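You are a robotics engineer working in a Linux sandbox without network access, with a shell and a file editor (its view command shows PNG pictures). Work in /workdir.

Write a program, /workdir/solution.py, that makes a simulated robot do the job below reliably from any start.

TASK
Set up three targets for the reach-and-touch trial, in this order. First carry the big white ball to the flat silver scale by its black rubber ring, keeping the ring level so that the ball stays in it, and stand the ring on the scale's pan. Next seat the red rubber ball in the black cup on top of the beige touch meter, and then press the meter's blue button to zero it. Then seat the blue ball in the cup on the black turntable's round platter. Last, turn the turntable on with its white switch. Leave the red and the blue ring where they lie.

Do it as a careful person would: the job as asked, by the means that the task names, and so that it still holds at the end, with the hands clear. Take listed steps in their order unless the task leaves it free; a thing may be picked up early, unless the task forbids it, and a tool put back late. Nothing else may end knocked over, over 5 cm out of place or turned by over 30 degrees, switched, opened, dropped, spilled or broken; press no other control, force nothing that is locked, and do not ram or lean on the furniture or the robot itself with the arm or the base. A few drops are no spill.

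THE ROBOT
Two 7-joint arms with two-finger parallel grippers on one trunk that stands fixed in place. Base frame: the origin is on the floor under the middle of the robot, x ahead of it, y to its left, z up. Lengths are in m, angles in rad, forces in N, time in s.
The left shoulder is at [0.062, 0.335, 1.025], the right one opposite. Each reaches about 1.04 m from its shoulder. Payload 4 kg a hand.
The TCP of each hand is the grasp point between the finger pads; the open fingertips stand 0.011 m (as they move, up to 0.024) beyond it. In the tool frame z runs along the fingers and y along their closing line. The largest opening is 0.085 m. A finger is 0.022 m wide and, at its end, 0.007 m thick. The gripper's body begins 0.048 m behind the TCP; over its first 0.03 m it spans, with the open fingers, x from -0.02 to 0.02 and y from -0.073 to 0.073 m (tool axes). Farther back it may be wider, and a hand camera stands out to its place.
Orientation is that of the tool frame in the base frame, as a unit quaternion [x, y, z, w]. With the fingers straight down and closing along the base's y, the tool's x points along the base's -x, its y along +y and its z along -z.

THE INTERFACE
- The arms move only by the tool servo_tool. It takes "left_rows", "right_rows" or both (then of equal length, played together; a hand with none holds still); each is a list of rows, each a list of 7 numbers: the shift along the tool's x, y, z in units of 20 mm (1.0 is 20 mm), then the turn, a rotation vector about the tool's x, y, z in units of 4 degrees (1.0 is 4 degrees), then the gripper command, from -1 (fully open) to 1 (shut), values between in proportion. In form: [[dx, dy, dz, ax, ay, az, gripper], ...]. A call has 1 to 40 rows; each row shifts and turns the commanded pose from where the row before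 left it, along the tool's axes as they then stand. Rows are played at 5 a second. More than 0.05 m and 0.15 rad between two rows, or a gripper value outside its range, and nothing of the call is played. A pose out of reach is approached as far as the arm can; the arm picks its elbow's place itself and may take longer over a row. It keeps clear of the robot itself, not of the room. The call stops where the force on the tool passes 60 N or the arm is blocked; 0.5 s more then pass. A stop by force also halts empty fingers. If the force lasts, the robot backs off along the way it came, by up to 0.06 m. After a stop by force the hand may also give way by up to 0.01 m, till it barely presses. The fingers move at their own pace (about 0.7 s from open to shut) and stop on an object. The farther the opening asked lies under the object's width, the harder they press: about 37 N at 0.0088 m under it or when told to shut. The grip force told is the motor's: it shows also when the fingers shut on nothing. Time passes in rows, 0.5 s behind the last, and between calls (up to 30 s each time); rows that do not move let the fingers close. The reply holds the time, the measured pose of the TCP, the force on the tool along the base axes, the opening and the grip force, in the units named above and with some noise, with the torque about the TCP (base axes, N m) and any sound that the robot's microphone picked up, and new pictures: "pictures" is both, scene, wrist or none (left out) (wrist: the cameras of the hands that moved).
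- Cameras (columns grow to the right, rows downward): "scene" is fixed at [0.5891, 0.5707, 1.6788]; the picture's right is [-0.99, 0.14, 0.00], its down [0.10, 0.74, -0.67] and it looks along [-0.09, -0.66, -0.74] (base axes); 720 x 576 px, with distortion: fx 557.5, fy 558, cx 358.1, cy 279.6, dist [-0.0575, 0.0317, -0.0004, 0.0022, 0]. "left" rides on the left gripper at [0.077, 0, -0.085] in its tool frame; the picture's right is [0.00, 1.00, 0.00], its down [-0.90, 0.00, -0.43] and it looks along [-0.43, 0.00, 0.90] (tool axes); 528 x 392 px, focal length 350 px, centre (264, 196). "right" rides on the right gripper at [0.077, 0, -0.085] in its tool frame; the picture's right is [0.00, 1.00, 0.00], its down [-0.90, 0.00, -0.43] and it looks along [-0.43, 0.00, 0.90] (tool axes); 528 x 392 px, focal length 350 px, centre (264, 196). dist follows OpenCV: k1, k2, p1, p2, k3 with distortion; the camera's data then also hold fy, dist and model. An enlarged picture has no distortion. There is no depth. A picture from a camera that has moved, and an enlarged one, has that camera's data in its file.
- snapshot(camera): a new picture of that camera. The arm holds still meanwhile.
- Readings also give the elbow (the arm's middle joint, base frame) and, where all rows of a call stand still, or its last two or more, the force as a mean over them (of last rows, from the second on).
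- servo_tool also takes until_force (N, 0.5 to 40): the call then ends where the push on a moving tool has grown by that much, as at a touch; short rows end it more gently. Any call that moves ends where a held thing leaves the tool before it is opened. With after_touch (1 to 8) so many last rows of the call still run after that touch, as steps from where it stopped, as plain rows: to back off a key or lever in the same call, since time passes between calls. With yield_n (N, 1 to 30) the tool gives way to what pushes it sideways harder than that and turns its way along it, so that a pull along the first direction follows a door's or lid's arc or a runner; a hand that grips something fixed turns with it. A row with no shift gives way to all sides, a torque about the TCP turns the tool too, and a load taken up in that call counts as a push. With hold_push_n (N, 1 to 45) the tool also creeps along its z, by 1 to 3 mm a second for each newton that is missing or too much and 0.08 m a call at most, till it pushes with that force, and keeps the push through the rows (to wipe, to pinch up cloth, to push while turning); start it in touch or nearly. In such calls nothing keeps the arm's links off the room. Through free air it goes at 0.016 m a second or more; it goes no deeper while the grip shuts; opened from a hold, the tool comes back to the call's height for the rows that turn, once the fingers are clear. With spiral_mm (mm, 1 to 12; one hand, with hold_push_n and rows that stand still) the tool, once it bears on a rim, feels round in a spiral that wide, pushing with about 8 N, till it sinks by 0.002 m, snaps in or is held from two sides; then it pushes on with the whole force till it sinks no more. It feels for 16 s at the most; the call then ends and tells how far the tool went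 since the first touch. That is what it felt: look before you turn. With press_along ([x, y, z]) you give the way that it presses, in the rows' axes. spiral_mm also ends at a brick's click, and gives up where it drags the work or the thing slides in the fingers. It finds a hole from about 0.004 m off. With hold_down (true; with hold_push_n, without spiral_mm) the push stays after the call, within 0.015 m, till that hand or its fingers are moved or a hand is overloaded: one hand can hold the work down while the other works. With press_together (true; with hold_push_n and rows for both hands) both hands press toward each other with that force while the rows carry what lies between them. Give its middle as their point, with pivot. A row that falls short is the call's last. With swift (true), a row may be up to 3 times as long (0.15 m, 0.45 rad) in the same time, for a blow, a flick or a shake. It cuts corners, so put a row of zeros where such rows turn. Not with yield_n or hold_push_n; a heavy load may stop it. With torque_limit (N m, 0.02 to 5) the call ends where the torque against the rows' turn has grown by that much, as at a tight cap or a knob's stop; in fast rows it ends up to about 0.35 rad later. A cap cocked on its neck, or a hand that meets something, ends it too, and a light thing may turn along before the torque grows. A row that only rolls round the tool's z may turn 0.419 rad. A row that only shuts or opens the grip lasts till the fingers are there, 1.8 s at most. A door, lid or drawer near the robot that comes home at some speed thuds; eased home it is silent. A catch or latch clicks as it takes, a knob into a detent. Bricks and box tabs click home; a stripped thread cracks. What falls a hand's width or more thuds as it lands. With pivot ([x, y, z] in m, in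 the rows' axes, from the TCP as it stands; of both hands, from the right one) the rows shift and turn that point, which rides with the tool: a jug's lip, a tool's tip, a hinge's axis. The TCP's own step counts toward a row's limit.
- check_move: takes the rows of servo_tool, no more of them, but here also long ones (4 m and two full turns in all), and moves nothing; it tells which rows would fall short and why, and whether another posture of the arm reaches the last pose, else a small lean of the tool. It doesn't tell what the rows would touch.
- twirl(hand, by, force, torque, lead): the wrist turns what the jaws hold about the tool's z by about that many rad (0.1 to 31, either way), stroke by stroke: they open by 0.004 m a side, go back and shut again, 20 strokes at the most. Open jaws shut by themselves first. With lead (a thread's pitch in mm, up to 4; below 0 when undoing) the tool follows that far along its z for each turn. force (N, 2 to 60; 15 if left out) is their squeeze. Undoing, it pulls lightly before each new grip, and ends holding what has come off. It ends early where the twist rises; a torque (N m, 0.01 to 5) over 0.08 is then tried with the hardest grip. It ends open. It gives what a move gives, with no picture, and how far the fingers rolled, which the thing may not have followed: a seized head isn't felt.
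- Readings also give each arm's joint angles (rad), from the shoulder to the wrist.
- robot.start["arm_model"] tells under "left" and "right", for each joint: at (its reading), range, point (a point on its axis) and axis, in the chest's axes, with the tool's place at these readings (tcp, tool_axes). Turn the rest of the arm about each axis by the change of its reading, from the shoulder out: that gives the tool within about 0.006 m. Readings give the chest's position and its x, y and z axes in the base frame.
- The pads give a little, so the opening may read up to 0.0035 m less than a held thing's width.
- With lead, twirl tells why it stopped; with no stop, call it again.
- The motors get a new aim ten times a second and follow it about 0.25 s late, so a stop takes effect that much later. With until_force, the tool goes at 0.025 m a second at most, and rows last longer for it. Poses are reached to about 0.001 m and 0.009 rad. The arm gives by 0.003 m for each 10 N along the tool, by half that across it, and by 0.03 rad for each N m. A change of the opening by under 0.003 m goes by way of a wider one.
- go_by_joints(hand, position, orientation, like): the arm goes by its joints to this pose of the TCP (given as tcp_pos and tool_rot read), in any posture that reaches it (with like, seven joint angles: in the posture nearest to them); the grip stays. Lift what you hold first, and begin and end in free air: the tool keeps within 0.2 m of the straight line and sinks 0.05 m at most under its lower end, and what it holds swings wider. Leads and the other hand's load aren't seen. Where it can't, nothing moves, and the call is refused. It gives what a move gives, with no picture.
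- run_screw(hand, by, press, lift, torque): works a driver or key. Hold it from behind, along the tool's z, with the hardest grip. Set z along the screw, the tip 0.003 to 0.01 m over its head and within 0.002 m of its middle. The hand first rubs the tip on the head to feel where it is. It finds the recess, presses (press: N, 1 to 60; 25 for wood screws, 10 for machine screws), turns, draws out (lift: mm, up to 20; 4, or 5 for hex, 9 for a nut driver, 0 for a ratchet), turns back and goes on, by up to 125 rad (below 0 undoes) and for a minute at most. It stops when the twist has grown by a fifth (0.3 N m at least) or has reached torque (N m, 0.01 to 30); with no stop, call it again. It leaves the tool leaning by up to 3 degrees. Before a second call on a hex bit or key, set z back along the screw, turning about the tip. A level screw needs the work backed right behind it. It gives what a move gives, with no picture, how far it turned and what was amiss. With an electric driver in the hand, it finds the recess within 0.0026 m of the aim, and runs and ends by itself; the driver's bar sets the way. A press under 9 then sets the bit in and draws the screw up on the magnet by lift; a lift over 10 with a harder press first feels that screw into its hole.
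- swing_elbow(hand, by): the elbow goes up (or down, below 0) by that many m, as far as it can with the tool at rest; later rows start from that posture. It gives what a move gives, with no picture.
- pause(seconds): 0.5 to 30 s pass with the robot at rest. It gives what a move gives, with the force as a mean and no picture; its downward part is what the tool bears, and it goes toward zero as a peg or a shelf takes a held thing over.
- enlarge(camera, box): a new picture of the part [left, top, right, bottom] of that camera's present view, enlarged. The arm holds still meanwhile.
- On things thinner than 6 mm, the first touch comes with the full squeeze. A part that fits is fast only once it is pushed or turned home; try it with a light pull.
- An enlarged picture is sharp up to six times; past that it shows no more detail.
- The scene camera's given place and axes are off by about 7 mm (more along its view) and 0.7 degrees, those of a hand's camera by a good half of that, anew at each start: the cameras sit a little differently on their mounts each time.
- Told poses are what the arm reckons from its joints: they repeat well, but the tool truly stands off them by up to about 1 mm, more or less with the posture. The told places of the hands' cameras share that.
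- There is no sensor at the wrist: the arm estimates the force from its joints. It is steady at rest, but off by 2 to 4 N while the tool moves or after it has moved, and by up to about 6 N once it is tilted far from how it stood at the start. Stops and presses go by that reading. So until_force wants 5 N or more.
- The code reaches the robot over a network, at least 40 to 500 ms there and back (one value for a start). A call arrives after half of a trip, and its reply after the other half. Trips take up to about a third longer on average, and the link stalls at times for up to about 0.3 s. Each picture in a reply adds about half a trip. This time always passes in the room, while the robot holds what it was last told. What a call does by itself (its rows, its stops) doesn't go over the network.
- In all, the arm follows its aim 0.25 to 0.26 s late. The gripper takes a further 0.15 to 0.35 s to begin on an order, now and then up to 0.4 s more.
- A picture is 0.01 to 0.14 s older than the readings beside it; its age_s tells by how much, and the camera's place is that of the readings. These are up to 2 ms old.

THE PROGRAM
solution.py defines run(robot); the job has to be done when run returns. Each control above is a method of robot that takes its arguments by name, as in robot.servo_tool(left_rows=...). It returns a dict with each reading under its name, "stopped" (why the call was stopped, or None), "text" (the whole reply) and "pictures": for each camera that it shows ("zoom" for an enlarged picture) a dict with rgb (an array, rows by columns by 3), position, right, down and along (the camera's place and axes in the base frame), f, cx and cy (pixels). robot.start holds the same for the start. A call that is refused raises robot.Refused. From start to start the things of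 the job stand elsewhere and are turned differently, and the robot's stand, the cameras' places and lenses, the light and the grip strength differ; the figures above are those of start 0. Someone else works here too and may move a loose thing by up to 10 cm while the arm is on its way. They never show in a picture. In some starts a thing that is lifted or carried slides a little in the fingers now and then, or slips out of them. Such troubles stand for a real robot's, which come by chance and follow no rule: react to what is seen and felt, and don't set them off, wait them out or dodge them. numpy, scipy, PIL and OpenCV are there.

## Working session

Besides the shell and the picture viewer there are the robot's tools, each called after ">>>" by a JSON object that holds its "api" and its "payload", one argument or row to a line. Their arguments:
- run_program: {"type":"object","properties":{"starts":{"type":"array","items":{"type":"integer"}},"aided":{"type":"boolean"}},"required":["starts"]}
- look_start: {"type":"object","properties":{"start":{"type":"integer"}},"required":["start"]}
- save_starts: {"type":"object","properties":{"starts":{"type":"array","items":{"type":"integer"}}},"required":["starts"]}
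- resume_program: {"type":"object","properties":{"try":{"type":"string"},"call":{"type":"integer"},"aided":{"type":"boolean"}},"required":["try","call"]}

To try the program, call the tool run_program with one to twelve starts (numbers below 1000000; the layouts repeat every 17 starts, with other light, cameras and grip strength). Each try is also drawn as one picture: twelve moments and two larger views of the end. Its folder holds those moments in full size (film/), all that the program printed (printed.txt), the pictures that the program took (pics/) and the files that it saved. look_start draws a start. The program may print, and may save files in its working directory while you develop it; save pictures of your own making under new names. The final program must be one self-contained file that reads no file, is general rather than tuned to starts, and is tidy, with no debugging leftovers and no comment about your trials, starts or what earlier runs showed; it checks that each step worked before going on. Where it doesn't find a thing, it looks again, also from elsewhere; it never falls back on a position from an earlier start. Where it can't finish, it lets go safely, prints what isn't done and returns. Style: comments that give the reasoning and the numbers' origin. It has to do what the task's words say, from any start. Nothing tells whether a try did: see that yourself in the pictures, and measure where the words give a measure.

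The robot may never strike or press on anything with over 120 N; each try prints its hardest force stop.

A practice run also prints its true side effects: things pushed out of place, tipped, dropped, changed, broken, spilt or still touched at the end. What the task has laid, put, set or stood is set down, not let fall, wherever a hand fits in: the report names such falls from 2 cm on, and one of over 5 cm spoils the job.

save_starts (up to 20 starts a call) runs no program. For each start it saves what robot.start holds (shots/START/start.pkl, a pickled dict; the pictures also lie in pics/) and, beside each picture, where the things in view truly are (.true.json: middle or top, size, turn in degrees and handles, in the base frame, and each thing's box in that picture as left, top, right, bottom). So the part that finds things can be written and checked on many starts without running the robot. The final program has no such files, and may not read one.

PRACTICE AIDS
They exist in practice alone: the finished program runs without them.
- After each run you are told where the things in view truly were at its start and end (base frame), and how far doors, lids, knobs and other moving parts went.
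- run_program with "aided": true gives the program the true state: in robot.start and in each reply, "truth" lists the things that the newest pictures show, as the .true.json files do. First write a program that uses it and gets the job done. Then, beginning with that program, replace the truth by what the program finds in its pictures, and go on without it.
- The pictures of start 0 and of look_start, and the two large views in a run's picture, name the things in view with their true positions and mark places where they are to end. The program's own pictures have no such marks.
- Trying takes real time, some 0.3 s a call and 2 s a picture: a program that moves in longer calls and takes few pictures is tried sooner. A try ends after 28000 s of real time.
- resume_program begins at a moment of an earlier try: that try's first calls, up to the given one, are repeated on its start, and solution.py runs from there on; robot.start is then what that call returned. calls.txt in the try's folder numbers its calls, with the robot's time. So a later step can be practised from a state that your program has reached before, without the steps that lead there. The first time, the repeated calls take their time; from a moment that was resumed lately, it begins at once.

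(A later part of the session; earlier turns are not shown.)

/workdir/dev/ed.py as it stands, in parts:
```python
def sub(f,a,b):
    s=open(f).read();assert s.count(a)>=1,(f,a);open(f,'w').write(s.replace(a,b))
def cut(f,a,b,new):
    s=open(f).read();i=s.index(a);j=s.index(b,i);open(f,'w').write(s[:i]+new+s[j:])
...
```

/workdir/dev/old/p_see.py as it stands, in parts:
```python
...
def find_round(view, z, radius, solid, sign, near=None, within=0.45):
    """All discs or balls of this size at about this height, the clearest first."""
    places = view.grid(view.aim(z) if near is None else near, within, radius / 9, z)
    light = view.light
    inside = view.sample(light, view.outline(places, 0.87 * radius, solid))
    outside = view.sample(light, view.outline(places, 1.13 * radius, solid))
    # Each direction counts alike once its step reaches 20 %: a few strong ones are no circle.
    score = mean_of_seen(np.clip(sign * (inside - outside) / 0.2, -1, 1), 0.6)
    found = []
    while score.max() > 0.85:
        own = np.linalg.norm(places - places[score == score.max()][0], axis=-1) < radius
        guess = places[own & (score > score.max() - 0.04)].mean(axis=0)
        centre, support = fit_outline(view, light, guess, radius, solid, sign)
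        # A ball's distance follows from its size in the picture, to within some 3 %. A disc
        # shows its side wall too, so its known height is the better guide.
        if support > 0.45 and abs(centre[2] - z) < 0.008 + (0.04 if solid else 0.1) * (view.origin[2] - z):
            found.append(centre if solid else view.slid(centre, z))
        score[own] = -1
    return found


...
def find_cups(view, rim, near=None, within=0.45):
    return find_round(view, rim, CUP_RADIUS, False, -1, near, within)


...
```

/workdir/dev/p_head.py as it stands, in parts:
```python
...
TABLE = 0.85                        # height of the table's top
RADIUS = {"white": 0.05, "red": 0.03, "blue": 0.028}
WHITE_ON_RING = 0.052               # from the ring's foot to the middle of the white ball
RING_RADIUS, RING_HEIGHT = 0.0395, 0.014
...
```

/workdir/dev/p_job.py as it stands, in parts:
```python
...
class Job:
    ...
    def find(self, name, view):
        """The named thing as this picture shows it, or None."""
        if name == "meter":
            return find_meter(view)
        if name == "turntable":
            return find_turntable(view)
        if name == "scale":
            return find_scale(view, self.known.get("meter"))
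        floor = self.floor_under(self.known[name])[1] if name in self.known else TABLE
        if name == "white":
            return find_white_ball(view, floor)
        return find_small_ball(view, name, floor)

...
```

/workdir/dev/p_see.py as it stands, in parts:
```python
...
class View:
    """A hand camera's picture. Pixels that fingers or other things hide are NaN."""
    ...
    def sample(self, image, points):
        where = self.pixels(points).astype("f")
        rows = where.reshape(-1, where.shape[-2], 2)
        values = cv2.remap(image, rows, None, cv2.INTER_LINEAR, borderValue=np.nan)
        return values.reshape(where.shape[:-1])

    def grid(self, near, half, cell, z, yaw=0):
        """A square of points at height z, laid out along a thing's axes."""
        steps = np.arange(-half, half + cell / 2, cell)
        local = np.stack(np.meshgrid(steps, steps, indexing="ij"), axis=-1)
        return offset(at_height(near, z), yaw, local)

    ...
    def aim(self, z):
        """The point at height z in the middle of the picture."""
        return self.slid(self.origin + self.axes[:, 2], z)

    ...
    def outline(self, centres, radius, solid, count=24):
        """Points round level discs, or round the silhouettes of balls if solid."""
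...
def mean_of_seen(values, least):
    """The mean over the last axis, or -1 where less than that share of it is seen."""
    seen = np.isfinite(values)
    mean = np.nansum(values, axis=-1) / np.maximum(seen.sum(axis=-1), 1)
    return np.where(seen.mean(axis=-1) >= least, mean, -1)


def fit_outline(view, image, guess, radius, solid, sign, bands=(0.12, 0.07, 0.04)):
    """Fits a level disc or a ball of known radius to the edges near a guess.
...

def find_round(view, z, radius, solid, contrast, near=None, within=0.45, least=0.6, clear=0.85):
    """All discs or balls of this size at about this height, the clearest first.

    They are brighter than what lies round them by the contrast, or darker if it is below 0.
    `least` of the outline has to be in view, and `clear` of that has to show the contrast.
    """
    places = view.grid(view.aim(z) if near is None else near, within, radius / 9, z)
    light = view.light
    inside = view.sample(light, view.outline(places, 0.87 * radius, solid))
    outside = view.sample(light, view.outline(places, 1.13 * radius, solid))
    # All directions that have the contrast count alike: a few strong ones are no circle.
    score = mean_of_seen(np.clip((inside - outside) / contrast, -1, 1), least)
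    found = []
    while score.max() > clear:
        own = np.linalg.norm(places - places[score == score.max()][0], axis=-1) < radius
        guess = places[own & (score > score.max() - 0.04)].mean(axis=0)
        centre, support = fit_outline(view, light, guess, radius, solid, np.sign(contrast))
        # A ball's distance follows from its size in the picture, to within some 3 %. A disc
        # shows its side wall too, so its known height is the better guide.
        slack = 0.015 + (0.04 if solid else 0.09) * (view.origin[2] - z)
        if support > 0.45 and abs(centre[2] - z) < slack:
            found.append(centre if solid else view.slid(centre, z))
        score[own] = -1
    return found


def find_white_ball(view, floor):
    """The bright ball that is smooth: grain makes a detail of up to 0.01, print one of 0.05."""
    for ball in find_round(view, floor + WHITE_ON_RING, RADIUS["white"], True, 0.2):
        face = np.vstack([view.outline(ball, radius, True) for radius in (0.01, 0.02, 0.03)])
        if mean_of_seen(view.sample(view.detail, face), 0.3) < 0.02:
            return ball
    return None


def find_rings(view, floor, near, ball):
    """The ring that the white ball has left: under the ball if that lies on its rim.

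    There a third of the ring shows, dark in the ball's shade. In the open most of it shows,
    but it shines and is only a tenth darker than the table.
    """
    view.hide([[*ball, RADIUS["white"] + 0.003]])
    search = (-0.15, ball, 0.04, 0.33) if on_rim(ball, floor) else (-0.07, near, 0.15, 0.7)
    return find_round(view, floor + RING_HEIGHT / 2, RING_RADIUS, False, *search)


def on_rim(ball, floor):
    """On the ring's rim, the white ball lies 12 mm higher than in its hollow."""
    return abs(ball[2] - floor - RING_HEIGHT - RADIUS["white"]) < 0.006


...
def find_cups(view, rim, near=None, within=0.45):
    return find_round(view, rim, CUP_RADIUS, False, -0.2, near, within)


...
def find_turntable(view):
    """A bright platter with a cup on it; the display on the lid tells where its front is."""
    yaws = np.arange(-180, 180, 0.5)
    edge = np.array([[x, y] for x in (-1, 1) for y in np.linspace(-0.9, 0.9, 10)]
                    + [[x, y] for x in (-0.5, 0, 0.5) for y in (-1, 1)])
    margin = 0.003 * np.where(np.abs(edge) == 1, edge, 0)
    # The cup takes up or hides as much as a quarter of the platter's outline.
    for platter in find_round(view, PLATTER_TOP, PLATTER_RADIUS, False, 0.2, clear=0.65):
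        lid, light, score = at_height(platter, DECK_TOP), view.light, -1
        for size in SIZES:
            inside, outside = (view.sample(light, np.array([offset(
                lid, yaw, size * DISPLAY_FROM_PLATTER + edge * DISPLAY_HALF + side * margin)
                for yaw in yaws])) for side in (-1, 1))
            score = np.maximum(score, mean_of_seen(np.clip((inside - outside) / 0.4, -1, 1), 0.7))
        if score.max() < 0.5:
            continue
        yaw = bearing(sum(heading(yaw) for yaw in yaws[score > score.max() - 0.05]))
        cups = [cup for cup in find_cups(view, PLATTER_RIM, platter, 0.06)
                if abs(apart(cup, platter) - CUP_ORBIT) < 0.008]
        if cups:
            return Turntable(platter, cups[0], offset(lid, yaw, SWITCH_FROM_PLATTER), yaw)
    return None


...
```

```bash
cd /workdir; python dev/tile.py dev/v.png 3 500 runs/062_start167/pics/{124,129}_right.png runs/062_start168/pics/{140,144}_right.png runs/062_start170/pics/{1[5-9]?}_right.png 2>/dev/null || true; ls runs/062_start170/pics | grep png | tr '\n' ' ' | cut -c1-900; echo; ls runs/062_start173/pics | grep png | tr '\n' ' '| cut -c1-900; cat dev/tile.py; cat runs/062_start167/pics/124_right.json
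```

```text
000_left.png 000_right.png 000_scene.png 003_left.png 006_right.png 010_right.png 012_right.png 016_left.png 018_left.png 024_right.png 026_right.png 031_left.png 037_right.png 039_right.png 044_right.png 066_right.png 070_right.png 074_right.png 077_right.png 080_right.png 081_right.png 086_right.png 102_right.png 103_right.png 107_right.png 122_right.png 126_right.png 130_right.png 133_right.png 134_right.png 138_right.png 152_right.png 155_right.png 156_right.png 160_right.png 173_right.png 175_right.png 177_right.png 179_right.png 183_right.png 186_right.png 188_right.png 191_right.png 195_right.png 197_right.png 200_right.png 203_right.png 206_right.png 209_right.png 212_right.png 215_right.png 217_right.png 220_right.png 224_right.png 226_right.png 229_right.png 232_right.png 235_right.png 238_right.png 241_right.png 244_right.png 246_right.png 249_right.png 253_right.png 255_right

000_left.png 000_right.png 000_scene.png 003_left.png 006_right.png 009_right.png 013_right.png 015_right.png 019_left.png 021_left.png 027_right.png 029_right.png 034_left.png 040_right.png 042_right.png 047_right.png 067_right.png 072_right.png 073_right.png 078_right.png 093_right.png 094_right.png 099_right.png 115_right.png 116_right.png 119_right.png 134_right.png 137_right.png 140_left.png 144_right.png 147_right.png 148_right.png 152_right.png 165_right.png 168_right.png 170_right.png 173_right.png 176_right.png 179_right.png 182_right.png 185_right.png 187_right.png 191_right.png 194_right.png 197_right.png 199_right.png 203_right.png 206_right.png 208_right.png 211_right.png 215_right.png 217_right.png 220_right.png 223_right.png 226_right.png 229_right.png 232_right.png 235_right.png 237_right.png 240_right.png 244_right.png 246_right.png 249_right.png 252_right.png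 255_right.
import sys, cv2, numpy as np
out=sys.argv[1]; cols=int(sys.argv[2]); w=int(sys.argv[3]); fs=sys.argv[4:]
ims=[]
for f in fs:
    im=cv2.imread(f); h=int(round(im.shape[0]*w/im.shape[1])); im=cv2.resize(im,(w,h),interpolation=cv2.INTER_AREA if w<im.shape[1] else cv2.INTER_CUBIC)
    cv2.putText(im,'/'.join(f.split('/')[-3::2])[:-4],(4,14),0,0.45,(0,255,255),1); ims.append(im)
H=max(i.shape[0] for i in ims)
ims=[np.pad(i,((0,H-i.shape[0]),(0,0),(0,0))) for i in ims]
while len(ims)%cols: ims.append(ims[0]*0)
cv2.imwrite(out,np.vstack([np.hstack(ims[i:i+cols]) for i in range(0,len(ims),cols)]))
{"position": [0.4919, 0.071, 1.1791], "right": [0.6856, -0.728, -0.0011], "down": [-0.728, -0.6856, 0.0001], "along": [-0.0009, 0.0008, -1.0], "f": 350.4, "cx": 264.0, "cy": 196.0, "age_s": 0.046}
```

```bash
cd /workdir; python dev/tile.py dev/v.png 3 500 runs/062_start167/pics/{124,129}_right.png runs/062_start168/pics/{140,144}_right.png runs/062_start170/pics/152_right.png runs/062_start173/pics/165_right.png
```

```text
(no output)
```

View /workdir/dev/v.png

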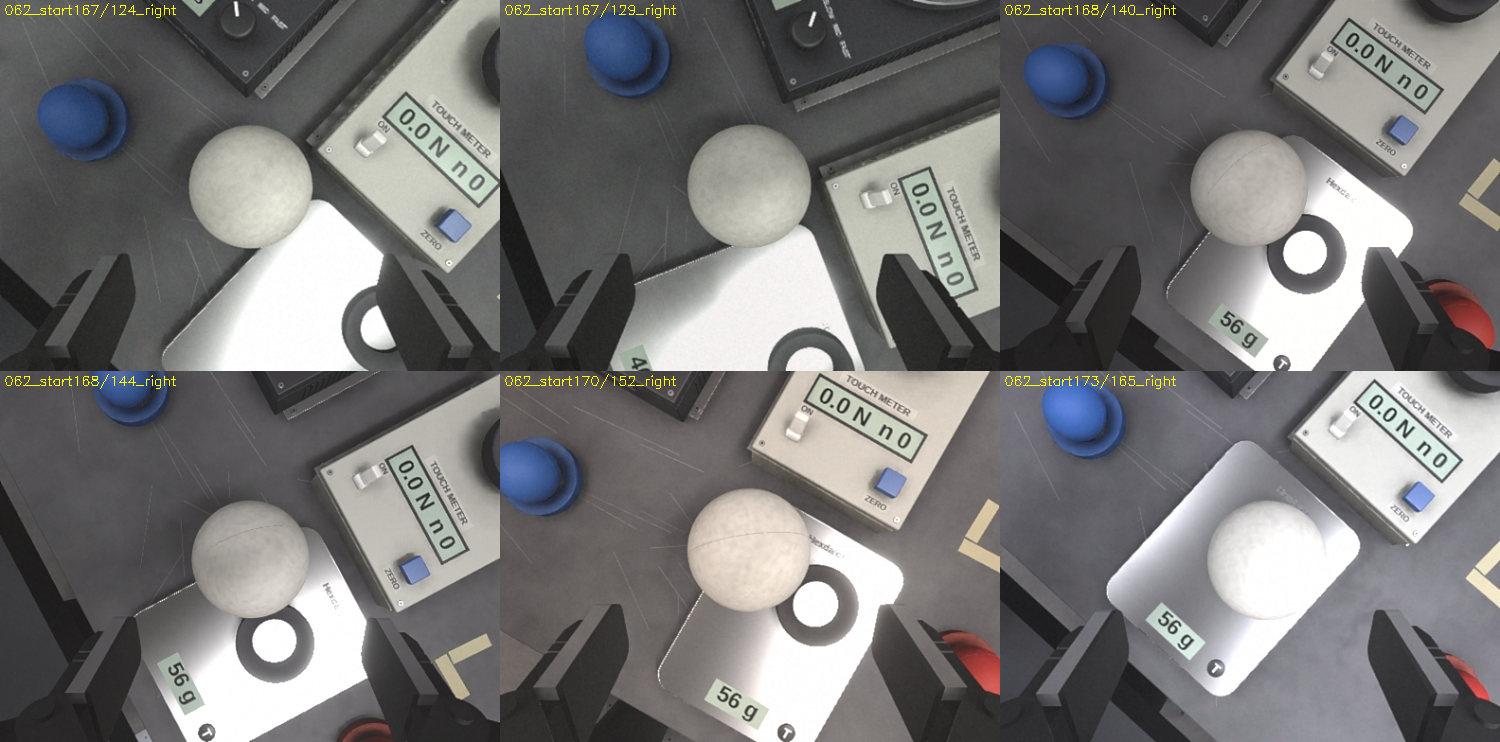

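```bash
cd /workdir; cat dev/ed.py; cat > /tmp/e.py <<'EOF'
exec(open('/workdir/dev/ed.py').read())
sub(S, '''def find_round(view, z, radius, solid, contrast, near=None, within=0.45, least=0.6, clear=0.85):
    """All discs or balls of this size at about this height, the clearest first.

    They are brighter than what lies round them by the contrast, or darker if it is below 0.
    `least` of the outline has to be in view, and `clear` of that has to show the contrast.
    """''', '''def find_round(view, z, radius, solid, sign, near=None, within=0.45, contrast=0.2, least=0.6,
               clear=0.85):
    """All discs or balls of this size at about this height, the clearest first.

    The sign is that of fit_outline. `least` of the outline has to be in view, and `clear` of
    that has to show the contrast.
    """''')
sub(S, '''    score = mean_of_seen(np.clip((inside - outside) / contrast, -1, 1), least)
    found''', '''    fall = sign * (inside - outside) if sign else np.abs(inside - outside)
    score = mean_of_seen(np.clip(fall / contrast, -1, 1), least)
    found''')
sub(S, 'radius, solid, np.sign(contrast))', 'radius, solid, sign)')
cut(S, 'def find_white_ball(view, floor):', 'def find_rings(', '''def find_white_ball(view, floor, last):
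    """The bright ball that is smooth: grain makes a detail of up to 0.01, print one of 0.05."""
    search = (view, floor + WHITE_ON_RING, RADIUS["white"], True)
    balls = find_round(*search, 1)
    if last is not None and not balls:
        # The polished scale outshines the ball, and its glare may swallow a third of the edge.
        balls = find_round(*search, 0, last, 0.1, contrast=0.1, clear=0.65)
    for ball in balls:
        face = np.vstack([view.outline(ball, radius, True) for radius in (0.01, 0.02, 0.03)])
        if mean_of_seen(view.sample(view.detail, face), 0.3) < 0.02:
            return ball
    return None


''')
sub(S, '''    search = (-0.15, ball, 0.04, 0.33) if on_rim(ball, floor) else (-0.07, near, 0.15, 0.7)
    return find_round(view, floor + RING_HEIGHT / 2, RING_RADIUS, False, *search)''',
'''    search = (view, floor + RING_HEIGHT / 2, RING_RADIUS, False, -1)
    if on_rim(ball, floor):
        return find_round(*search, ball, 0.04, contrast=0.15, least=0.33)
    return find_round(*search, near, 0.15, contrast=0.07, least=0.7)''')
sub(S, 'CUP_RADIUS, False, -0.2, near, within)', 'CUP_RADIUS, False, -1, near, within)')
sub(S, 'PLATTER_RADIUS, False, 0.2, clear=0.65)', 'PLATTER_RADIUS, False, 1, clear=0.65)')
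sub(J, 'return find_white_ball(view, floor)', 'return find_white_ball(view, floor, self.known.get(name))')
EOF
python /tmp/e.py; grep -n "find_round" dev/p_*.py; sed -n 1,30p dev/t27.py; cat dev/lib0.py | head -50
```

```text
def sub(f,a,b):
    s=open(f).read();assert s.count(a)>=1,(f,a);open(f,'w').write(s.replace(a,b))
def cut(f,a,b,new):
    s=open(f).read();i=s.index(a);j=s.index(b,i);open(f,'w').write(s[:i]+new+s[j:])
J='/workdir/dev/p_job.py';A='/workdir/dev/p_arm.py';S='/workdir/dev/p_see.py';H='/workdir/dev/p_head.py'
dev/p_see.py:136:def find_round(view, z, radius, solid, sign, near=None, within=0.45, contrast=0.2, least=0.6,
dev/p_see.py:167:    balls = find_round(*search, 1)
dev/p_see.py:170:        balls = find_round(*search, 0, last, 0.1, contrast=0.1, clear=0.65)
dev/p_see.py:187:        return find_round(*search, ball, 0.04, contrast=0.15, least=0.33)
dev/p_see.py:188:    return find_round(*search, near, 0.15, contrast=0.07, least=0.7)
dev/p_see.py:238:    return find_round(view, rim, CUP_RADIUS, False, -1, near, within)
dev/p_see.py:273:    for platter in find_round(view, PLATTER_TOP, PLATTER_RADIUS, False, 1, clear=0.65):
import pickle,time,json,glob,sys,numpy as np
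src=''.join(open(f'dev/p_{n}.py').read() for n in ('head','see','arm','job'))
last={}
def trace(*a): last[a[0]]=a[1:]
exec(src)
np.set_printoptions(precision=3,suppress=True)
class R: pass
class Go(Exception): pass
def make(k):
    r=R(); r.start=pickle.load(open(f'shots/{k}/start.pkl','rb')); j=Job(r)
    T={}
    for f in glob.glob(f'shots/{k}/pics/*.true.json'):
        for t in json.load(open(f))['things']: T[t['name']]=np.array(t.get('centre',t.get('top')))
    cup=at_height(T['touch meter seat'],METER_RIM); pan=T['bench scale pan']
    j.known=dict(meter=Meter(cup,cup+[-0.131,-0.045,0],0),turntable=Turntable(cup+[0.015,0.26,0],cup+[0.015,0.215,0],None,0),scale=Scale(pan-[0.018,0,0],0,pan),red=T['red ball'],blue=T['blue ball'])
    j.ring_home=at_height(cup+[-0.05,-0.25,0],TABLE); j.ring=j.ring_home+[-0.01,-0.02,0]
    def go(p): raise Go
    j.right.travel=go
    return j,cup
if __name__=='__main__':
  j,_=make(0)
  for side,x,y in STATIONS:
    h=getattr(j,side); print(side,x,y,[next((s for s in (90,80,70,60,50) if h.arm.ease(camera_pose(np.array([x+a,y+b,TABLE]),0.48,0,s))>0.1),None) for a,b in STATION_SHIFTS])
  for k in (2,1,0):
    for rel in [(-0.12,-0.131),(-0.05,-0.131),(0,-0.131),(0.04,-0.131),(0.1,-0.14),(0.0,-0.2),(-0.2,-0.14),(-0.21,0.224),(-0.265,0.178),(-0.21,-0.03),(-0.21,0.06)]:
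        j,cup=make(k); b=at_height(cup+[*rel,0],0); b[2]=j.floor_under(b)[1]+0.05; j.known['white']=b; last.clear(); t=time.time()
        d=j.pitch_to_roll(j.ring,0.001)
        if d: print(k,rel,'direct',last['ROLLS']); continue
        try: res=j.move_ring(p for p in j.places_by_ball() if j.pitch_to_roll(p,0.004))
        except Go: res=True
import numpy as np, cv2, pickle, time
from scipy.spatial.transform import Rotation as Rot
np.set_printoptions(precision=4, suppress=True, linewidth=160)
def toolR(yaw, pitch):
    """fingers point toward yaw, pitch under level; camera up. pitch 90, yaw 0 -> tool x = +x base"""
    y,p=np.radians(yaw),np.radians(pitch)
    z=np.array([np.cos(y)*np.cos(p),np.sin(y)*np.cos(p),-np.sin(p)])
    x=np.array([np.cos(y)*np.sin(p),np.sin(y)*np.sin(p),np.cos(p)])
    return np.column_stack([x,np.cross(z,x),z])
class Arm:
    verbose=True
    def __init__(s,robot,hand):
        s.r=robot;s.h=hand;s.last=robot.start;s.grip=-1.0
        if s.last[hand+'_width']<0.083: s.grip=1.0
        s.sync()
    def sync(s): s.cp,s.cR=s.p,s.R
    @property
    def p(s): return np.array(s.last[s.h+'_tcp_pos'])
    @property
    def R(s): return Rot.from_quat(s.last[s.h+'_tool_rot']).as_matrix()
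    def rows(s,way,step=0.04,ang=0.12):
        p,R=s.cp,s.cR;out=[]
        for q,Q in way:
            q=np.array(q,float);Q=R if Q is None else Q
            rv=Rot.from_matrix(R.T@Q).as_rotvec()
            n=max(1,int(np.ceil(max(np.linalg.norm(q-p)/step,np.linalg.norm(rv)/ang))))
            d=(q-p)/n;dR=Rot.from_rotvec(rv/n).as_matrix()
            for i in range(n):
                out.append([*(R.T@d/0.02),*(np.degrees(rv/n)/4),s.grip]);R=R@dR
            p=q
        return [[float(v) for v in r] for r in out]
    def play(s,rows,**kw):
        for i in range(0,len(rows),40):
            k=dict(kw)
            if i+40<len(rows):k.pop('pictures',None)
            s.last=s.r.servo_tool(**{s.h+'_rows':rows[i:i+40]},**k)
            if s.last['stopped']:
                print('STOP',s.last['stopped'][:80]);s.sync();break
            for r in rows[i:i+40]:
                s.cp=s.cp+s.cR@np.array(r[:3])*0.02;s.cR=s.cR@Rot.from_rotvec(np.radians(np.array(r[3:6])*4)).as_matrix()
        return s.last
    def go(s,p,R=None,step=0.04,ang=0.12,**kw):
        s.play(s.rows([(p,R)],step,ang),**kw)
        e=s.p-np.array(p)
        if s.verbose: print(s.h,'go',np.array(p),'err mm',(e*1000).round(1),'rot',None if R is None else np.degrees(Rot.from_matrix(s.R@R.T).as_rotvec()).round(2),'F',s.last[s.h+'_contact_force'],'w',s.last[s.h+'_width'],'t',s.last['time'])
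        return s.last
    def setgrip(s,g,**kw):
        s.grip=g
        s.play([[0,0,0,0,0,0,g]],**kw)
        print(s.h,'grip',g,'w',s.last[s.h+'_width'],'gf',s.last[s.h+'_grasp_force'],'F',s.last[s.h+'_contact_force'])
```

```bash
cd /workdir; cat > dev/t28.py <<'EOF'
import json,glob,sys,time,numpy as np,cv2
src=''.join(open(f'dev/p_{n}.py').read() for n in ('head','see'))
def trace(*a): pass
exec(src)
np.set_printoptions(precision=3,suppress=True)
def load(f):
    p=json.load(open(f[:-4]+'.json')); p['rgb']=cv2.imread(f)[...,::-1].copy(); return p
for run in sys.argv[1:]:
    fs=sorted(glob.glob(f'runs/{run}/pics/*_right.png'))[1:]
    first=load(fs[0]); bal=np.median(first['rgb'][:238].reshape(-1,3),axis=0).astype('f')+4
    for f in fs[:38]:
        v=View(load(f),bal,np.zeros(6)); 
        if abs(v.axes[2,2])<0.5: continue
        floor=TABLE+0.009
        a=find_white_ball(v,floor,None); t=time.time()
        b=find_white_ball(v,floor,v.aim(0.91)) if a is None else None
        if a is None: print(run,f[-13:-10],'aim',v.aim(0.91),'h',round(v.origin[2],2),b,round(time.time()-t,2))
EOF
python dev/t28.py 062_start167 062_start168 062_start170 062_start173 2>&1 | cut -c1-130
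```

```text
062_start167 009 aim [ 0.409 -0.049  0.91 ] h 1.33 None 0.3
062_start167 013 aim [ 0.469 -0.233  0.91 ] h 1.16 None 0.43
062_start167 016 aim [ 0.469 -0.233  0.91 ] h 1.1 None 0.42
062_start167 069 aim [ 0.478 -0.118  0.91 ] h 1.18 [ 0.571 -0.031  0.919] 0.52
062_start167 074 aim [ 0.477 -0.118  0.91 ] h 1.18 [ 0.572 -0.029  0.908] 0.45
062_start167 088 aim [ 0.473 -0.158  0.91 ] h 1.19 None 0.42
062_start167 109 aim [ 0.478 -0.144  0.91 ] h 1.19 None 0.49
062_start167 124 aim [0.492 0.071 0.91 ] h 1.18 [0.491 0.07  0.906] 0.46
062_start167 129 aim [0.493 0.071 0.91 ] h 1.18 [0.492 0.07  0.906] 0.58
062_start167 136 aim [0.49  0.071 0.91 ] h 1.18 [0.491 0.07  0.906] 0.33
062_start167 140 aim [0.492 0.071 0.91 ] h 1.18 [0.492 0.07  0.906] 0.38
062_start167 147 aim [0.492 0.071 0.91 ] h 1.18 [0.491 0.07  0.906] 0.34
062_start167 151 aim [0.49  0.072 0.91 ] h 1.18 [0.492 0.071 0.905] 0.34
062_start167 158 aim [0.491 0.071 0.91 ] h 1.18 [0.491 0.07  0.906] 0.32
062_start167 162 aim [0.492 0.071 0.91 ] h 1.18 [0.491 0.07  0.906] 0.31
062_start167 167 aim [0.492 0.072 0.91 ] h 1.18 [0.492 0.071 0.905] 0.32
062_start167 173 aim [0.491 0.071 0.91 ] h 1.18 [0.491 0.07  0.906] 0.32
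062_start167 178 aim [0.491 0.073 0.91 ] h 1.18 [0.492 0.071 0.905] 0.32
062_start167 184 aim [0.492 0.072 0.91 ] h 1.18 [0.491 0.07  0.906] 0.54
062_start167 189 aim [0.492 0.071 0.91 ] h 1.18 [0.492 0.07  0.906] 0.5
062_start167 195 aim [0.492 0.072 0.91 ] h 1.18 [0.491 0.07  0.906] 0.54
062_start168 009 aim [ 0.408 -0.049  0.91 ] h 1.33 [ 0.376 -0.137  0.897] 0.39
062_start168 013 aim [ 0.477 -0.262  0.91 ] h 1.16 None 0.47
062_start168 015 aim [ 0.467 -0.281  0.91 ] h 1.1 None 0.39
062_start168 042 aim [ 0.658 -0.332  0.91 ] h 1.04 [ 0.659 -0.32   0.9  ] 0.28
062_start168 047 aim [ 0.659 -0.372  0.91 ] h 0.97 [ 0.66  -0.318  0.895] 0.14
062_start168 066 aim [ 0.432 -0.138  0.91 ] h 1.18 None 0.34
062_start168 071 aim [ 0.433 -0.138  0.91 ] h 1.18 None 0.39
062_start168 084 aim [ 0.423 -0.178  0.91 ] h 1.19 None 0.36
062_start168 105 aim [ 0.428 -0.162  0.91 ] h 1.19 None 0.61
062_start168 120 aim [0.467 0.021 0.91 ] h 1.18 [0.467 0.021 0.893] 0.54
062_start168 121 aim [0.467 0.021 0.91 ] h 1.18 [0.467 0.021 0.893] 0.52
062_start168 144 aim [ 0.454 -0.039  0.91 ] h 1.2 [ 0.453 -0.041  0.91 ] 0.51
062_start168 149 aim [ 0.455 -0.039  0.91 ] h 1.2 [ 0.453 -0.04   0.91 ] 0.31
062_start168 153 aim [ 0.454 -0.04   0.91 ] h 1.19 [ 0.453 -0.041  0.91 ] 0.31
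062_start168 158 aim [ 0.454 -0.04   0.91 ] h 1.19 [ 0.452 -0.04   0.91 ] 0.38
062_start168 161 aim [ 0.455 -0.039  0.91 ] h 1.2 [ 0.453 -0.041  0.91 ] 0.38
062_start168 167 aim [ 0.453 -0.039  0.91 ] h 1.19 [ 0.452 -0.04   0.91 ] 0.52
062_start168 170 aim [ 0.454 -0.039  0.91 ] h 1.19 [ 0.452 -0.04   0.91 ] 0.55
062_start168 174 aim [ 0.454 -0.04   0.91 ] h 1.19 [ 0.453 -0.041  0.91 ] 0.43
062_start168 179 aim [ 0.455 -0.039  0.91 ] h 1.2 [ 0.452 -0.04   0.91 ] 0.53
062_start168 182 aim [ 0.452 -0.039  0.91 ] h 1.2 [ 0.453 -0.041  0.91 ] 0.42
062_start168 188 aim [ 0.454 -0.039  0.91 ] h 1.19 [ 0.452 -0.04   0.91 ] 0.39
062_start170 010 aim [ 0.576 -0.263  0.91 ] h 1.16 None 0.52
062_start170 012 aim [ 0.575 -0.281  0.91 ] h 1.1 None 0.49
062_start170 066 aim [ 0.552 -0.143  0.91 ] h 1.18 None 0.61
062_start170 070 aim [ 0.554 -0.142  0.91 ] h 1.18 None 0.51
062_start170 074 aim [ 0.649 -0.161  0.91 ] h 1.33 None 0.49
062_start170 086 aim [ 0.546 -0.183  0.91 ] h 1.19 None 0.54
062_start170 107 aim [ 0.552 -0.161  0.91 ] h 1.19 None 0.49
062_start170 122 aim [0.58  0.022 0.91 ] h 1.18 [0.583 0.026 0.905] 0.44
062_start170 126 aim [0.579 0.023 0.91 ] h 1.18 [0.581 0.027 0.905] 0.55
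062_start170 133 aim [0.577 0.024 0.91 ] h 1.18 [0.583 0.025 0.905] 0.75
062_start170 134 aim [0.577 0.024 0.91 ] h 1.18 [0.583 0.025 0.905] 0.87
062_start170 173 aim [ 0.559 -0.104  0.91 ] h 1.2 [ 0.561 -0.119  0.924] 0.69
062_start170 175 aim [ 0.559 -0.103  0.91 ] h 1.2 [ 0.471 -0.083  0.907] 0.66
062_start170 177 aim [ 0.561 -0.     0.91 ] h 1.33 [ 0.481 -0.091  0.917] 0.28
062_start170 183 aim [ 0.554 -0.122  0.91 ] h 1.19 None 0.33
062_start170 186 aim [ 0.553 -0.12   0.91 ] h 1.19 [ 0.469 -0.106  0.931] 0.4
062_start170 191 aim [ 0.553 -0.121  0.91 ] h 1.19 [ 0.561 -0.119  0.923] 0.52
062_start170 195 aim [ 0.553 -0.12   0.91 ] h 1.19 [ 0.469 -0.106  0.932] 0.57
062_start173 009 aim [ 0.407 -0.051  0.91 ] h 1.33 None 0.34
062_start173 013 aim [ 0.467 -0.23   0.91 ] h 1.16 [ 0.437 -0.333  0.914] 0.28
062_start173 015 aim [ 0.47  -0.231  0.91 ] h 1.1 None 0.25
062_start173 078 aim [ 0.454 -0.055  0.91 ] h 1.19 None 0.3
062_start173 119 aim [ 0.457 -0.043  0.91 ] h 1.19 None 0.39
062_start173 152 aim [ 0.456 -0.042  0.91 ] h 1.19 [ 0.483 -0.015  0.937] 0.32
062_start173 165 aim [0.439 0.01  0.91 ] h 1.2 [ 0.447 -0.002  0.922] 0.34
062_start173 168 aim [0.439 0.01  0.91 ] h 1.2 [ 0.446 -0.002  0.923] 0.41
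062_start173 173 aim [ 0.446 -0.005  0.91 ] h 1.19 [ 0.447 -0.006  0.932] 0.43
062_start173 176 aim [ 0.446 -0.006  0.91 ] h 1.19 [ 0.446 -0.002  0.922] 0.52
062_start173 182 aim [ 0.446 -0.006  0.91 ] h 1.19 [ 0.447 -0.003  0.92 ] 0.33
062_start173 185 aim [ 0.444 -0.006  0.91 ] h 1.19 [ 0.446 -0.002  0.922] 0.34
062_start173 191 aim [ 0.446 -0.006  0.91 ] h 1.19 [ 0.447 -0.005  0.924] 0.3
062_start173 194 aim [ 0.444 -0.006  0.91 ] h 1.19 [ 0.447 -0.003  0.92 ] 0.33
062_start173 197 aim [ 0.445 -0.006  0.91 ] h 1.19 [ 0.446 -0.002  0.922] 0.34
```

```bash
cd /workdir; cat >> dev/t28.py <<'EOF'
EOF
sed -i 's/if a is None: print(run/if b is not None: print(round(fit_outline(v,v.light,b,0.05,True,0,(0.04,))[1],2), round(float(np.nanmin(v.sample(v.light,v.outline(b,0.04,True)))),2), run/' dev/t28.py; python dev/t28.py 062_start167 062_start168 062_start170 062_start173 2>&1 | cut -c1-130 | awk '{k=$3 substr($0,length($0)-26,14); if(!(k in s)){s[k]=1;print}}'; python dev/tile.py dev/v.png 3 500 runs/062_start170/pics/{173,175,183}_right.png runs/062_start173/pics/{173,191,013}_right.png
```

```text
0.49 -0.59 062_start167 069 aim [ 0.478 -0.118  0.91 ] h 1.18 [ 0.571 -0.031  0.919] 0.49
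0.56 -0.53 062_start167 074 aim [ 0.477 -0.118  0.91 ] h 1.18 [ 0.572 -0.029  0.908] 0.37
0.99 0.26 062_start167 124 aim [0.492 0.071 0.91 ] h 1.18 [0.491 0.07  0.906] 0.53
0.99 0.12 062_start167 129 aim [0.493 0.071 0.91 ] h 1.18 [0.492 0.07  0.906] 0.48
0.97 0.23 062_start167 136 aim [0.49  0.071 0.91 ] h 1.18 [0.491 0.07  0.906] 0.5
0.41 0.34 062_start168 009 aim [ 0.408 -0.049  0.91 ] h 1.33 [ 0.376 -0.137  0.897] 0.39
0.83 0.38 062_start168 042 aim [ 0.658 -0.332  0.91 ] h 1.04 [ 0.659 -0.32   0.9  ] 0.39
0.88 0.27 062_start168 047 aim [ 0.659 -0.372  0.91 ] h 0.97 [ 0.66  -0.318  0.895] 0.2
0.96 0.24 062_start168 120 aim [0.467 0.021 0.91 ] h 1.18 [0.467 0.021 0.893] 0.45
0.96 0.11 062_start168 144 aim [ 0.454 -0.039  0.91 ] h 1.2 [ 0.453 -0.041  0.91 ] 0.42
0.89 0.25 062_start168 149 aim [ 0.455 -0.039  0.91 ] h 1.2 [ 0.453 -0.04   0.91 ] 0.34
0.9 0.14 062_start168 158 aim [ 0.454 -0.04   0.91 ] h 1.19 [ 0.452 -0.04   0.91 ] 0.34
0.92 0.15 062_start168 170 aim [ 0.454 -0.039  0.91 ] h 1.19 [ 0.452 -0.04   0.91 ] 0.4
0.93 0.22 062_start170 122 aim [0.58  0.022 0.91 ] h 1.18 [0.583 0.026 0.905] 0.55
0.92 0.3 062_start170 126 aim [0.579 0.023 0.91 ] h 1.18 [0.581 0.027 0.905] 0.49
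0.89 0.45 062_start170 173 aim [ 0.559 -0.104  0.91 ] h 1.2 [ 0.561 -0.119  0.924] 0.5
0.36 -0.12 062_start170 175 aim [ 0.559 -0.103  0.91 ] h 1.2 [ 0.471 -0.083  0.907] 0.46
0.54 0.34 062_start170 177 aim [ 0.561 -0.     0.91 ] h 1.33 [ 0.481 -0.091  0.917] 0.36
0.5 -0.2 062_start170 186 aim [ 0.553 -0.12   0.91 ] h 1.19 [ 0.469 -0.106  0.931] 0.58
0.92 0.47 062_start170 191 aim [ 0.553 -0.121  0.91 ] h 1.19 [ 0.561 -0.119  0.923] 0.49
0.49 -1.1 062_start173 013 aim [ 0.467 -0.23   0.91 ] h 1.16 [ 0.437 -0.333  0.914] 0.41
0.35 -0.58 062_start173 152 aim [ 0.456 -0.042  0.91 ] h 1.19 [ 0.483 -0.015  0.937] 0.34
0.76 0.53 062_start173 165 aim [0.439 0.01  0.91 ] h 1.2 [ 0.447 -0.002  0.922] 0.49
0.88 0.34 062_start173 168 aim [0.439 0.01  0.91 ] h 1.2 [ 0.446 -0.002  0.923] 0.57
0.44 0.4 062_start173 173 aim [ 0.446 -0.005  0.91 ] h 1.19 [ 0.447 -0.006  0.932] 0.56
0.83 0.45 062_start173 182 aim [ 0.446 -0.006  0.91 ] h 1.19 [ 0.447 -0.003  0.92 ] 0.5
0.79 0.46 062_start173 191 aim [ 0.446 -0.006  0.91 ] h 1.19 [ 0.447 -0.005  0.924] 0.49
0.83 0.4 062_start173 194 aim [ 0.444 -0.006  0.91 ] h 1.19 [ 0.447 -0.003  0.92 ] 0.52
```

View /workdir/dev/v.png

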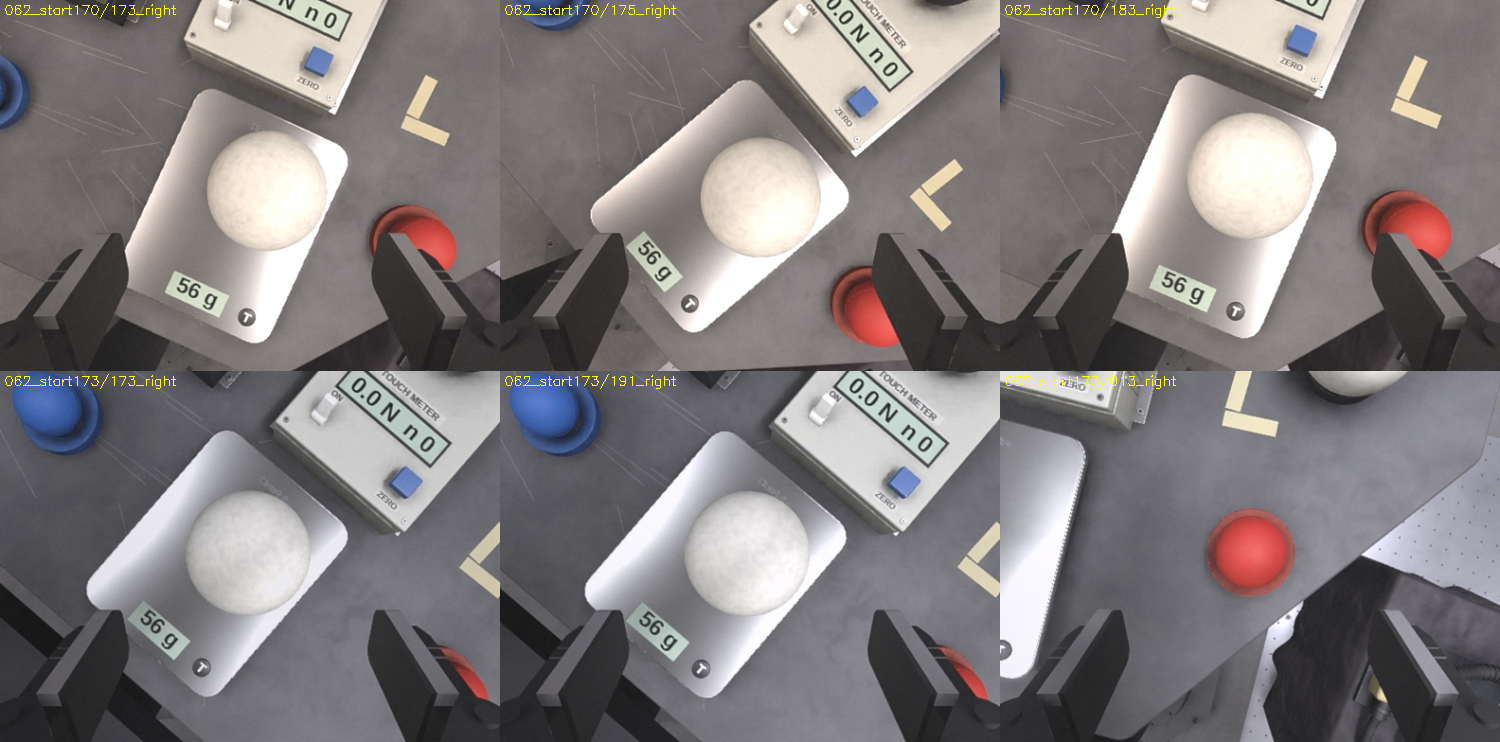

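```bash
cd /workdir; cat > /tmp/e.py <<'EOF'
exec(open('/workdir/dev/ed.py').read())
cut(S, 'def find_round(', '    places = view.grid(view.aim(z) if near', '''def find_round(view, z, radius, solid, contrast, near=None, within=0.45, least=0.6, clear=0.85):
    """All discs or balls of this size at about this height, the clearest first.

    They are brighter than what lies round them by the contrast, or darker if it is below 0.
    `least` of the outline has to be in view, and `clear` of that has to show the contrast.
    """
''')
sub(S, '''    fall = sign * (inside - outside) if sign else np.abs(inside - outside)
    score = mean_of_seen(np.clip(fall / contrast, -1, 1), least)
''', '''    score = mean_of_seen(np.clip((inside - outside) / contrast, -1, 1), least)
''')
sub(S, 'radius, solid, sign)\n', 'radius, solid, np.sign(contrast))\n')
cut(S, 'def find_white_ball(view, floor, last):', 'def find_rings(', '''def find_white_ball(view, floor, last=None):
    """The bright ball that is smooth: grain makes a detail of up to 0.01, print one of 0.05."""
    z, radius = floor + WHITE_ON_RING, RADIUS["white"]
    balls = find_round(view, z, radius, True, 0.2)
    if last is not None and not balls:
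        # The polished scale may outshine it, which leaves only its edge to go by. Chance
        # edges bear out up to half of an outline; glare hides up to a quarter of the true one.
        ball, support = max((fit_outline(view, view.light, guess, radius, True, 0, (0.2, 0.1, 0.05))
                             for guess in view.grid(last, 0.02, 0.01, z).reshape(-1, 3)),
                            key=lambda fit: fit[1])
        balls = [ball] if support > 0.65 and abs(ball[2] - z) < 0.03 else []
    for ball in balls:
        face = np.vstack([view.outline(ball, share * radius, True) for share in (0.2, 0.4, 0.6)])
        if mean_of_seen(view.sample(view.detail, face), 0.3) < 0.02:
            return ball
    return None


''')
sub(S, '''    search = (view, floor + RING_HEIGHT / 2, RING_RADIUS, False, -1)
    if on_rim(ball, floor):
        return find_round(*search, ball, 0.04, contrast=0.15, least=0.33)
    return find_round(*search, near, 0.15, contrast=0.07, least=0.7)''',
'''    search = (-0.15, ball, 0.04, 0.33) if on_rim(ball, floor) else (-0.07, near, 0.15, 0.7)
    return find_round(view, floor + RING_HEIGHT / 2, RING_RADIUS, False, *search)''')
sub(S, 'CUP_RADIUS, False, -1, near, within)', 'CUP_RADIUS, False, -0.2, near, within)')
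sub(S, 'PLATTER_RADIUS, False, 1, clear=0.65)', 'PLATTER_RADIUS, False, 0.2, clear=0.65)')
EOF
python /tmp/e.py; diff dev/p_see.py dev/old/058/p_see.py; sed -i 's/if b is not None: print(round(fit_outline(v,v.light,b,0.05,True,0,(0.04,))\[1\],2), round(float(np.nanmin(v.sample(v.light,v.outline(b,0.04,True)))),2), run/if a is None: print(run/' dev/t28.py;  python dev/t28.py 062_start167 062_start168 062_start170 062_start173 2>&1 | cut -c1-130 | cut -c10-
```

```text
162c162
< def find_white_ball(view, floor, last=None):
---
> def find_white_ball(view, floor):
164,174c164,165
<     z, radius = floor + WHITE_ON_RING, RADIUS["white"]
<     balls = find_round(view, z, radius, True, 0.2)
<     if last is not None and not balls:
<         # The polished scale may outshine it, which leaves only its edge to go by. Chance
<         # edges bear out up to half of an outline; glare hides up to a quarter of the true one.
<         ball, support = max((fit_outline(view, view.light, guess, radius, True, 0, (0.2, 0.1, 0.05))
<                              for guess in view.grid(last, 0.02, 0.01, z).reshape(-1, 3)),
<                             key=lambda fit: fit[1])
<         balls = [ball] if support > 0.65 and abs(ball[2] - z) < 0.03 else []
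<     for ball in balls:
<         face = np.vstack([view.outline(ball, share * radius, True) for share in (0.2, 0.4, 0.6)])
---
>     for ball in find_round(view, floor + WHITE_ON_RING, RADIUS["white"], True, 0.2):
>         face = np.vstack([view.outline(ball, radius, True) for radius in (0.01, 0.02, 0.03)])
167 009 aim [ 0.409 -0.049  0.91 ] h 1.33 None 0.97
167 013 aim [ 0.469 -0.233  0.91 ] h 1.16 None 1.21
167 016 aim [ 0.469 -0.233  0.91 ] h 1.1 None 1.15
167 069 aim [ 0.478 -0.118  0.91 ] h 1.18 None 1.15
167 074 aim [ 0.477 -0.118  0.91 ] h 1.18 None 1.1
167 088 aim [ 0.473 -0.158  0.91 ] h 1.19 None 1.06
167 109 aim [ 0.478 -0.144  0.91 ] h 1.19 None 1.15
167 124 aim [0.492 0.071 0.91 ] h 1.18 [0.491 0.07  0.906] 1.09
167 129 aim [0.493 0.071 0.91 ] h 1.18 [0.492 0.07  0.906] 1.07
167 136 aim [0.49  0.071 0.91 ] h 1.18 [0.491 0.07  0.906] 1.11
167 140 aim [0.492 0.071 0.91 ] h 1.18 [0.492 0.07  0.906] 1.09
167 147 aim [0.492 0.071 0.91 ] h 1.18 [0.491 0.07  0.906] 0.95
167 151 aim [0.49  0.072 0.91 ] h 1.18 [0.492 0.071 0.906] 0.8
167 158 aim [0.491 0.071 0.91 ] h 1.18 [0.491 0.07  0.906] 0.81
167 162 aim [0.492 0.071 0.91 ] h 1.18 [0.491 0.07  0.906] 0.84
167 167 aim [0.492 0.072 0.91 ] h 1.18 [0.492 0.071 0.905] 0.85
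167 173 aim [0.491 0.071 0.91 ] h 1.18 [0.491 0.07  0.906] 1.24
167 178 aim [0.491 0.073 0.91 ] h 1.18 [0.492 0.071 0.906] 0.93
167 184 aim [0.492 0.072 0.91 ] h 1.18 [0.491 0.07  0.906] 1.21
167 189 aim [0.492 0.071 0.91 ] h 1.18 [0.492 0.07  0.906] 1.15
167 195 aim [0.492 0.072 0.91 ] h 1.18 [0.491 0.07  0.906] 1.18
168 009 aim [ 0.408 -0.049  0.91 ] h 1.33 None 1.15
168 013 aim [ 0.477 -0.262  0.91 ] h 1.16 None 0.93
168 015 aim [ 0.467 -0.281  0.91 ] h 1.1 None 0.9
168 042 aim [ 0.658 -0.332  0.91 ] h 1.04 [ 0.66  -0.318  0.895] 1.09
168 047 aim [ 0.659 -0.372  0.91 ] h 0.97 None 0.36
168 066 aim [ 0.432 -0.138  0.91 ] h 1.18 None 0.96
168 071 aim [ 0.433 -0.138  0.91 ] h 1.18 None 0.93
168 084 aim [ 0.423 -0.178  0.91 ] h 1.19 None 1.17
168 105 aim [ 0.428 -0.162  0.91 ] h 1.19 None 1.26
168 120 aim [0.467 0.021 0.91 ] h 1.18 [0.466 0.021 0.893] 1.2
168 121 aim [0.467 0.021 0.91 ] h 1.18 [0.466 0.021 0.893] 1.08
168 144 aim [ 0.454 -0.039  0.91 ] h 1.2 [ 0.453 -0.041  0.91 ] 1.28
168 149 aim [ 0.455 -0.039  0.91 ] h 1.2 [ 0.452 -0.04   0.911] 1.18
168 153 aim [ 0.454 -0.04   0.91 ] h 1.19 [ 0.453 -0.041  0.91 ] 1.18
168 158 aim [ 0.454 -0.04   0.91 ] h 1.19 [ 0.452 -0.04   0.91 ] 1.1
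168 161 aim [ 0.455 -0.039  0.91 ] h 1.2 [ 0.453 -0.041  0.91 ] 1.15
168 167 aim [ 0.453 -0.039  0.91 ] h 1.19 [ 0.452 -0.04   0.91 ] 1.21
168 170 aim [ 0.454 -0.039  0.91 ] h 1.19 [ 0.452 -0.04   0.91 ] 0.99
168 174 aim [ 0.454 -0.04   0.91 ] h 1.19 [ 0.453 -0.041  0.91 ] 1.06
168 179 aim [ 0.455 -0.039  0.91 ] h 1.2 [ 0.452 -0.04   0.91 ] 1.22
168 182 aim [ 0.452 -0.039  0.91 ] h 1.2 [ 0.453 -0.041  0.91 ] 1.27
168 188 aim [ 0.454 -0.039  0.91 ] h 1.19 [ 0.452 -0.04   0.91 ] 1.14
170 010 aim [ 0.576 -0.263  0.91 ] h 1.16 None 1.09
170 012 aim [ 0.575 -0.281  0.91 ] h 1.1 None 1.18
170 066 aim [ 0.552 -0.143  0.91 ] h 1.18 None 1.19
170 070 aim [ 0.554 -0.142  0.91 ] h 1.18 None 1.14
170 074 aim [ 0.649 -0.161  0.91 ] h 1.33 None 1.06
170 086 aim [ 0.546 -0.183  0.91 ] h 1.19 None 1.33
170 107 aim [ 0.552 -0.161  0.91 ] h 1.19 None 1.38
170 122 aim [0.58  0.022 0.91 ] h 1.18 [0.583 0.026 0.905] 1.24
170 126 aim [0.579 0.023 0.91 ] h 1.18 [0.581 0.027 0.905] 1.17
170 133 aim [0.577 0.024 0.91 ] h 1.18 [0.583 0.025 0.905] 1.21
170 134 aim [0.577 0.024 0.91 ] h 1.18 [0.583 0.025 0.905] 1.04
170 173 aim [ 0.559 -0.104  0.91 ] h 1.2 [ 0.561 -0.119  0.924] 1.16
170 175 aim [ 0.559 -0.103  0.91 ] h 1.2 [ 0.559 -0.117  0.924] 1.18
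170 177 aim [ 0.561 -0.     0.91 ] h 1.33 None 1.15
170 183 aim [ 0.554 -0.122  0.91 ] h 1.19 [ 0.561 -0.119  0.923] 1.03
170 186 aim [ 0.553 -0.12   0.91 ] h 1.19 [ 0.56  -0.117  0.924] 1.07
170 191 aim [ 0.553 -0.121  0.91 ] h 1.19 [ 0.561 -0.119  0.923] 1.33
170 195 aim [ 0.553 -0.12   0.91 ] h 1.19 [ 0.56  -0.117  0.923] 1.21
173 009 aim [ 0.407 -0.051  0.91 ] h 1.33 None 0.76
173 013 aim [ 0.467 -0.23   0.91 ] h 1.16 None 1.15
173 015 aim [ 0.47  -0.231  0.91 ] h 1.1 None 1.18
173 078 aim [ 0.454 -0.055  0.91 ] h 1.19 None 1.14
173 119 aim [ 0.457 -0.043  0.91 ] h 1.19 None 1.09
173 152 aim [ 0.456 -0.042  0.91 ] h 1.19 None 1.27
173 165 aim [0.439 0.01  0.91 ] h 1.2 [ 0.447 -0.002  0.922] 1.22
173 168 aim [0.439 0.01  0.91 ] h 1.2 [ 0.446 -0.002  0.923] 1.23
173 173 aim [ 0.446 -0.005  0.91 ] h 1.19 [ 0.447 -0.003  0.922] 1.06
173 176 aim [ 0.446 -0.006  0.91 ] h 1.19 [ 0.446 -0.002  0.922] 1.1
173 182 aim [ 0.446 -0.006  0.91 ] h 1.19 [ 0.447 -0.003  0.922] 0.96
173 185 aim [ 0.444 -0.006  0.91 ] h 1.19 [ 0.446 -0.002  0.922] 1.08
173 191 aim [ 0.446 -0.006  0.91 ] h 1.19 [ 0.446 -0.003  0.922] 0.86
173 194 aim [ 0.444 -0.006  0.91 ] h 1.19 [ 0.447 -0.003  0.922] 1.22
173 197 aim [ 0.445 -0.006  0.91 ] h 1.19 [ 0.446 -0.002  0.922] 1.15
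```

```bash
cd /workdir; cat runs/0[2-6]*/log.txt 2>/dev/null | grep ONPAN | awk '{printf "%.2f\n",$2}' | sort -n | uniq -c | head -20
```

```text
      1 0.58
      1 0.78
      4 0.79
      1 0.82
      1 0.86
      2 0.88
      4 0.89
      4 0.90
      4 0.92
      7 0.93
      8 0.94
      8 0.96
      4 0.97
      1 0.99
```

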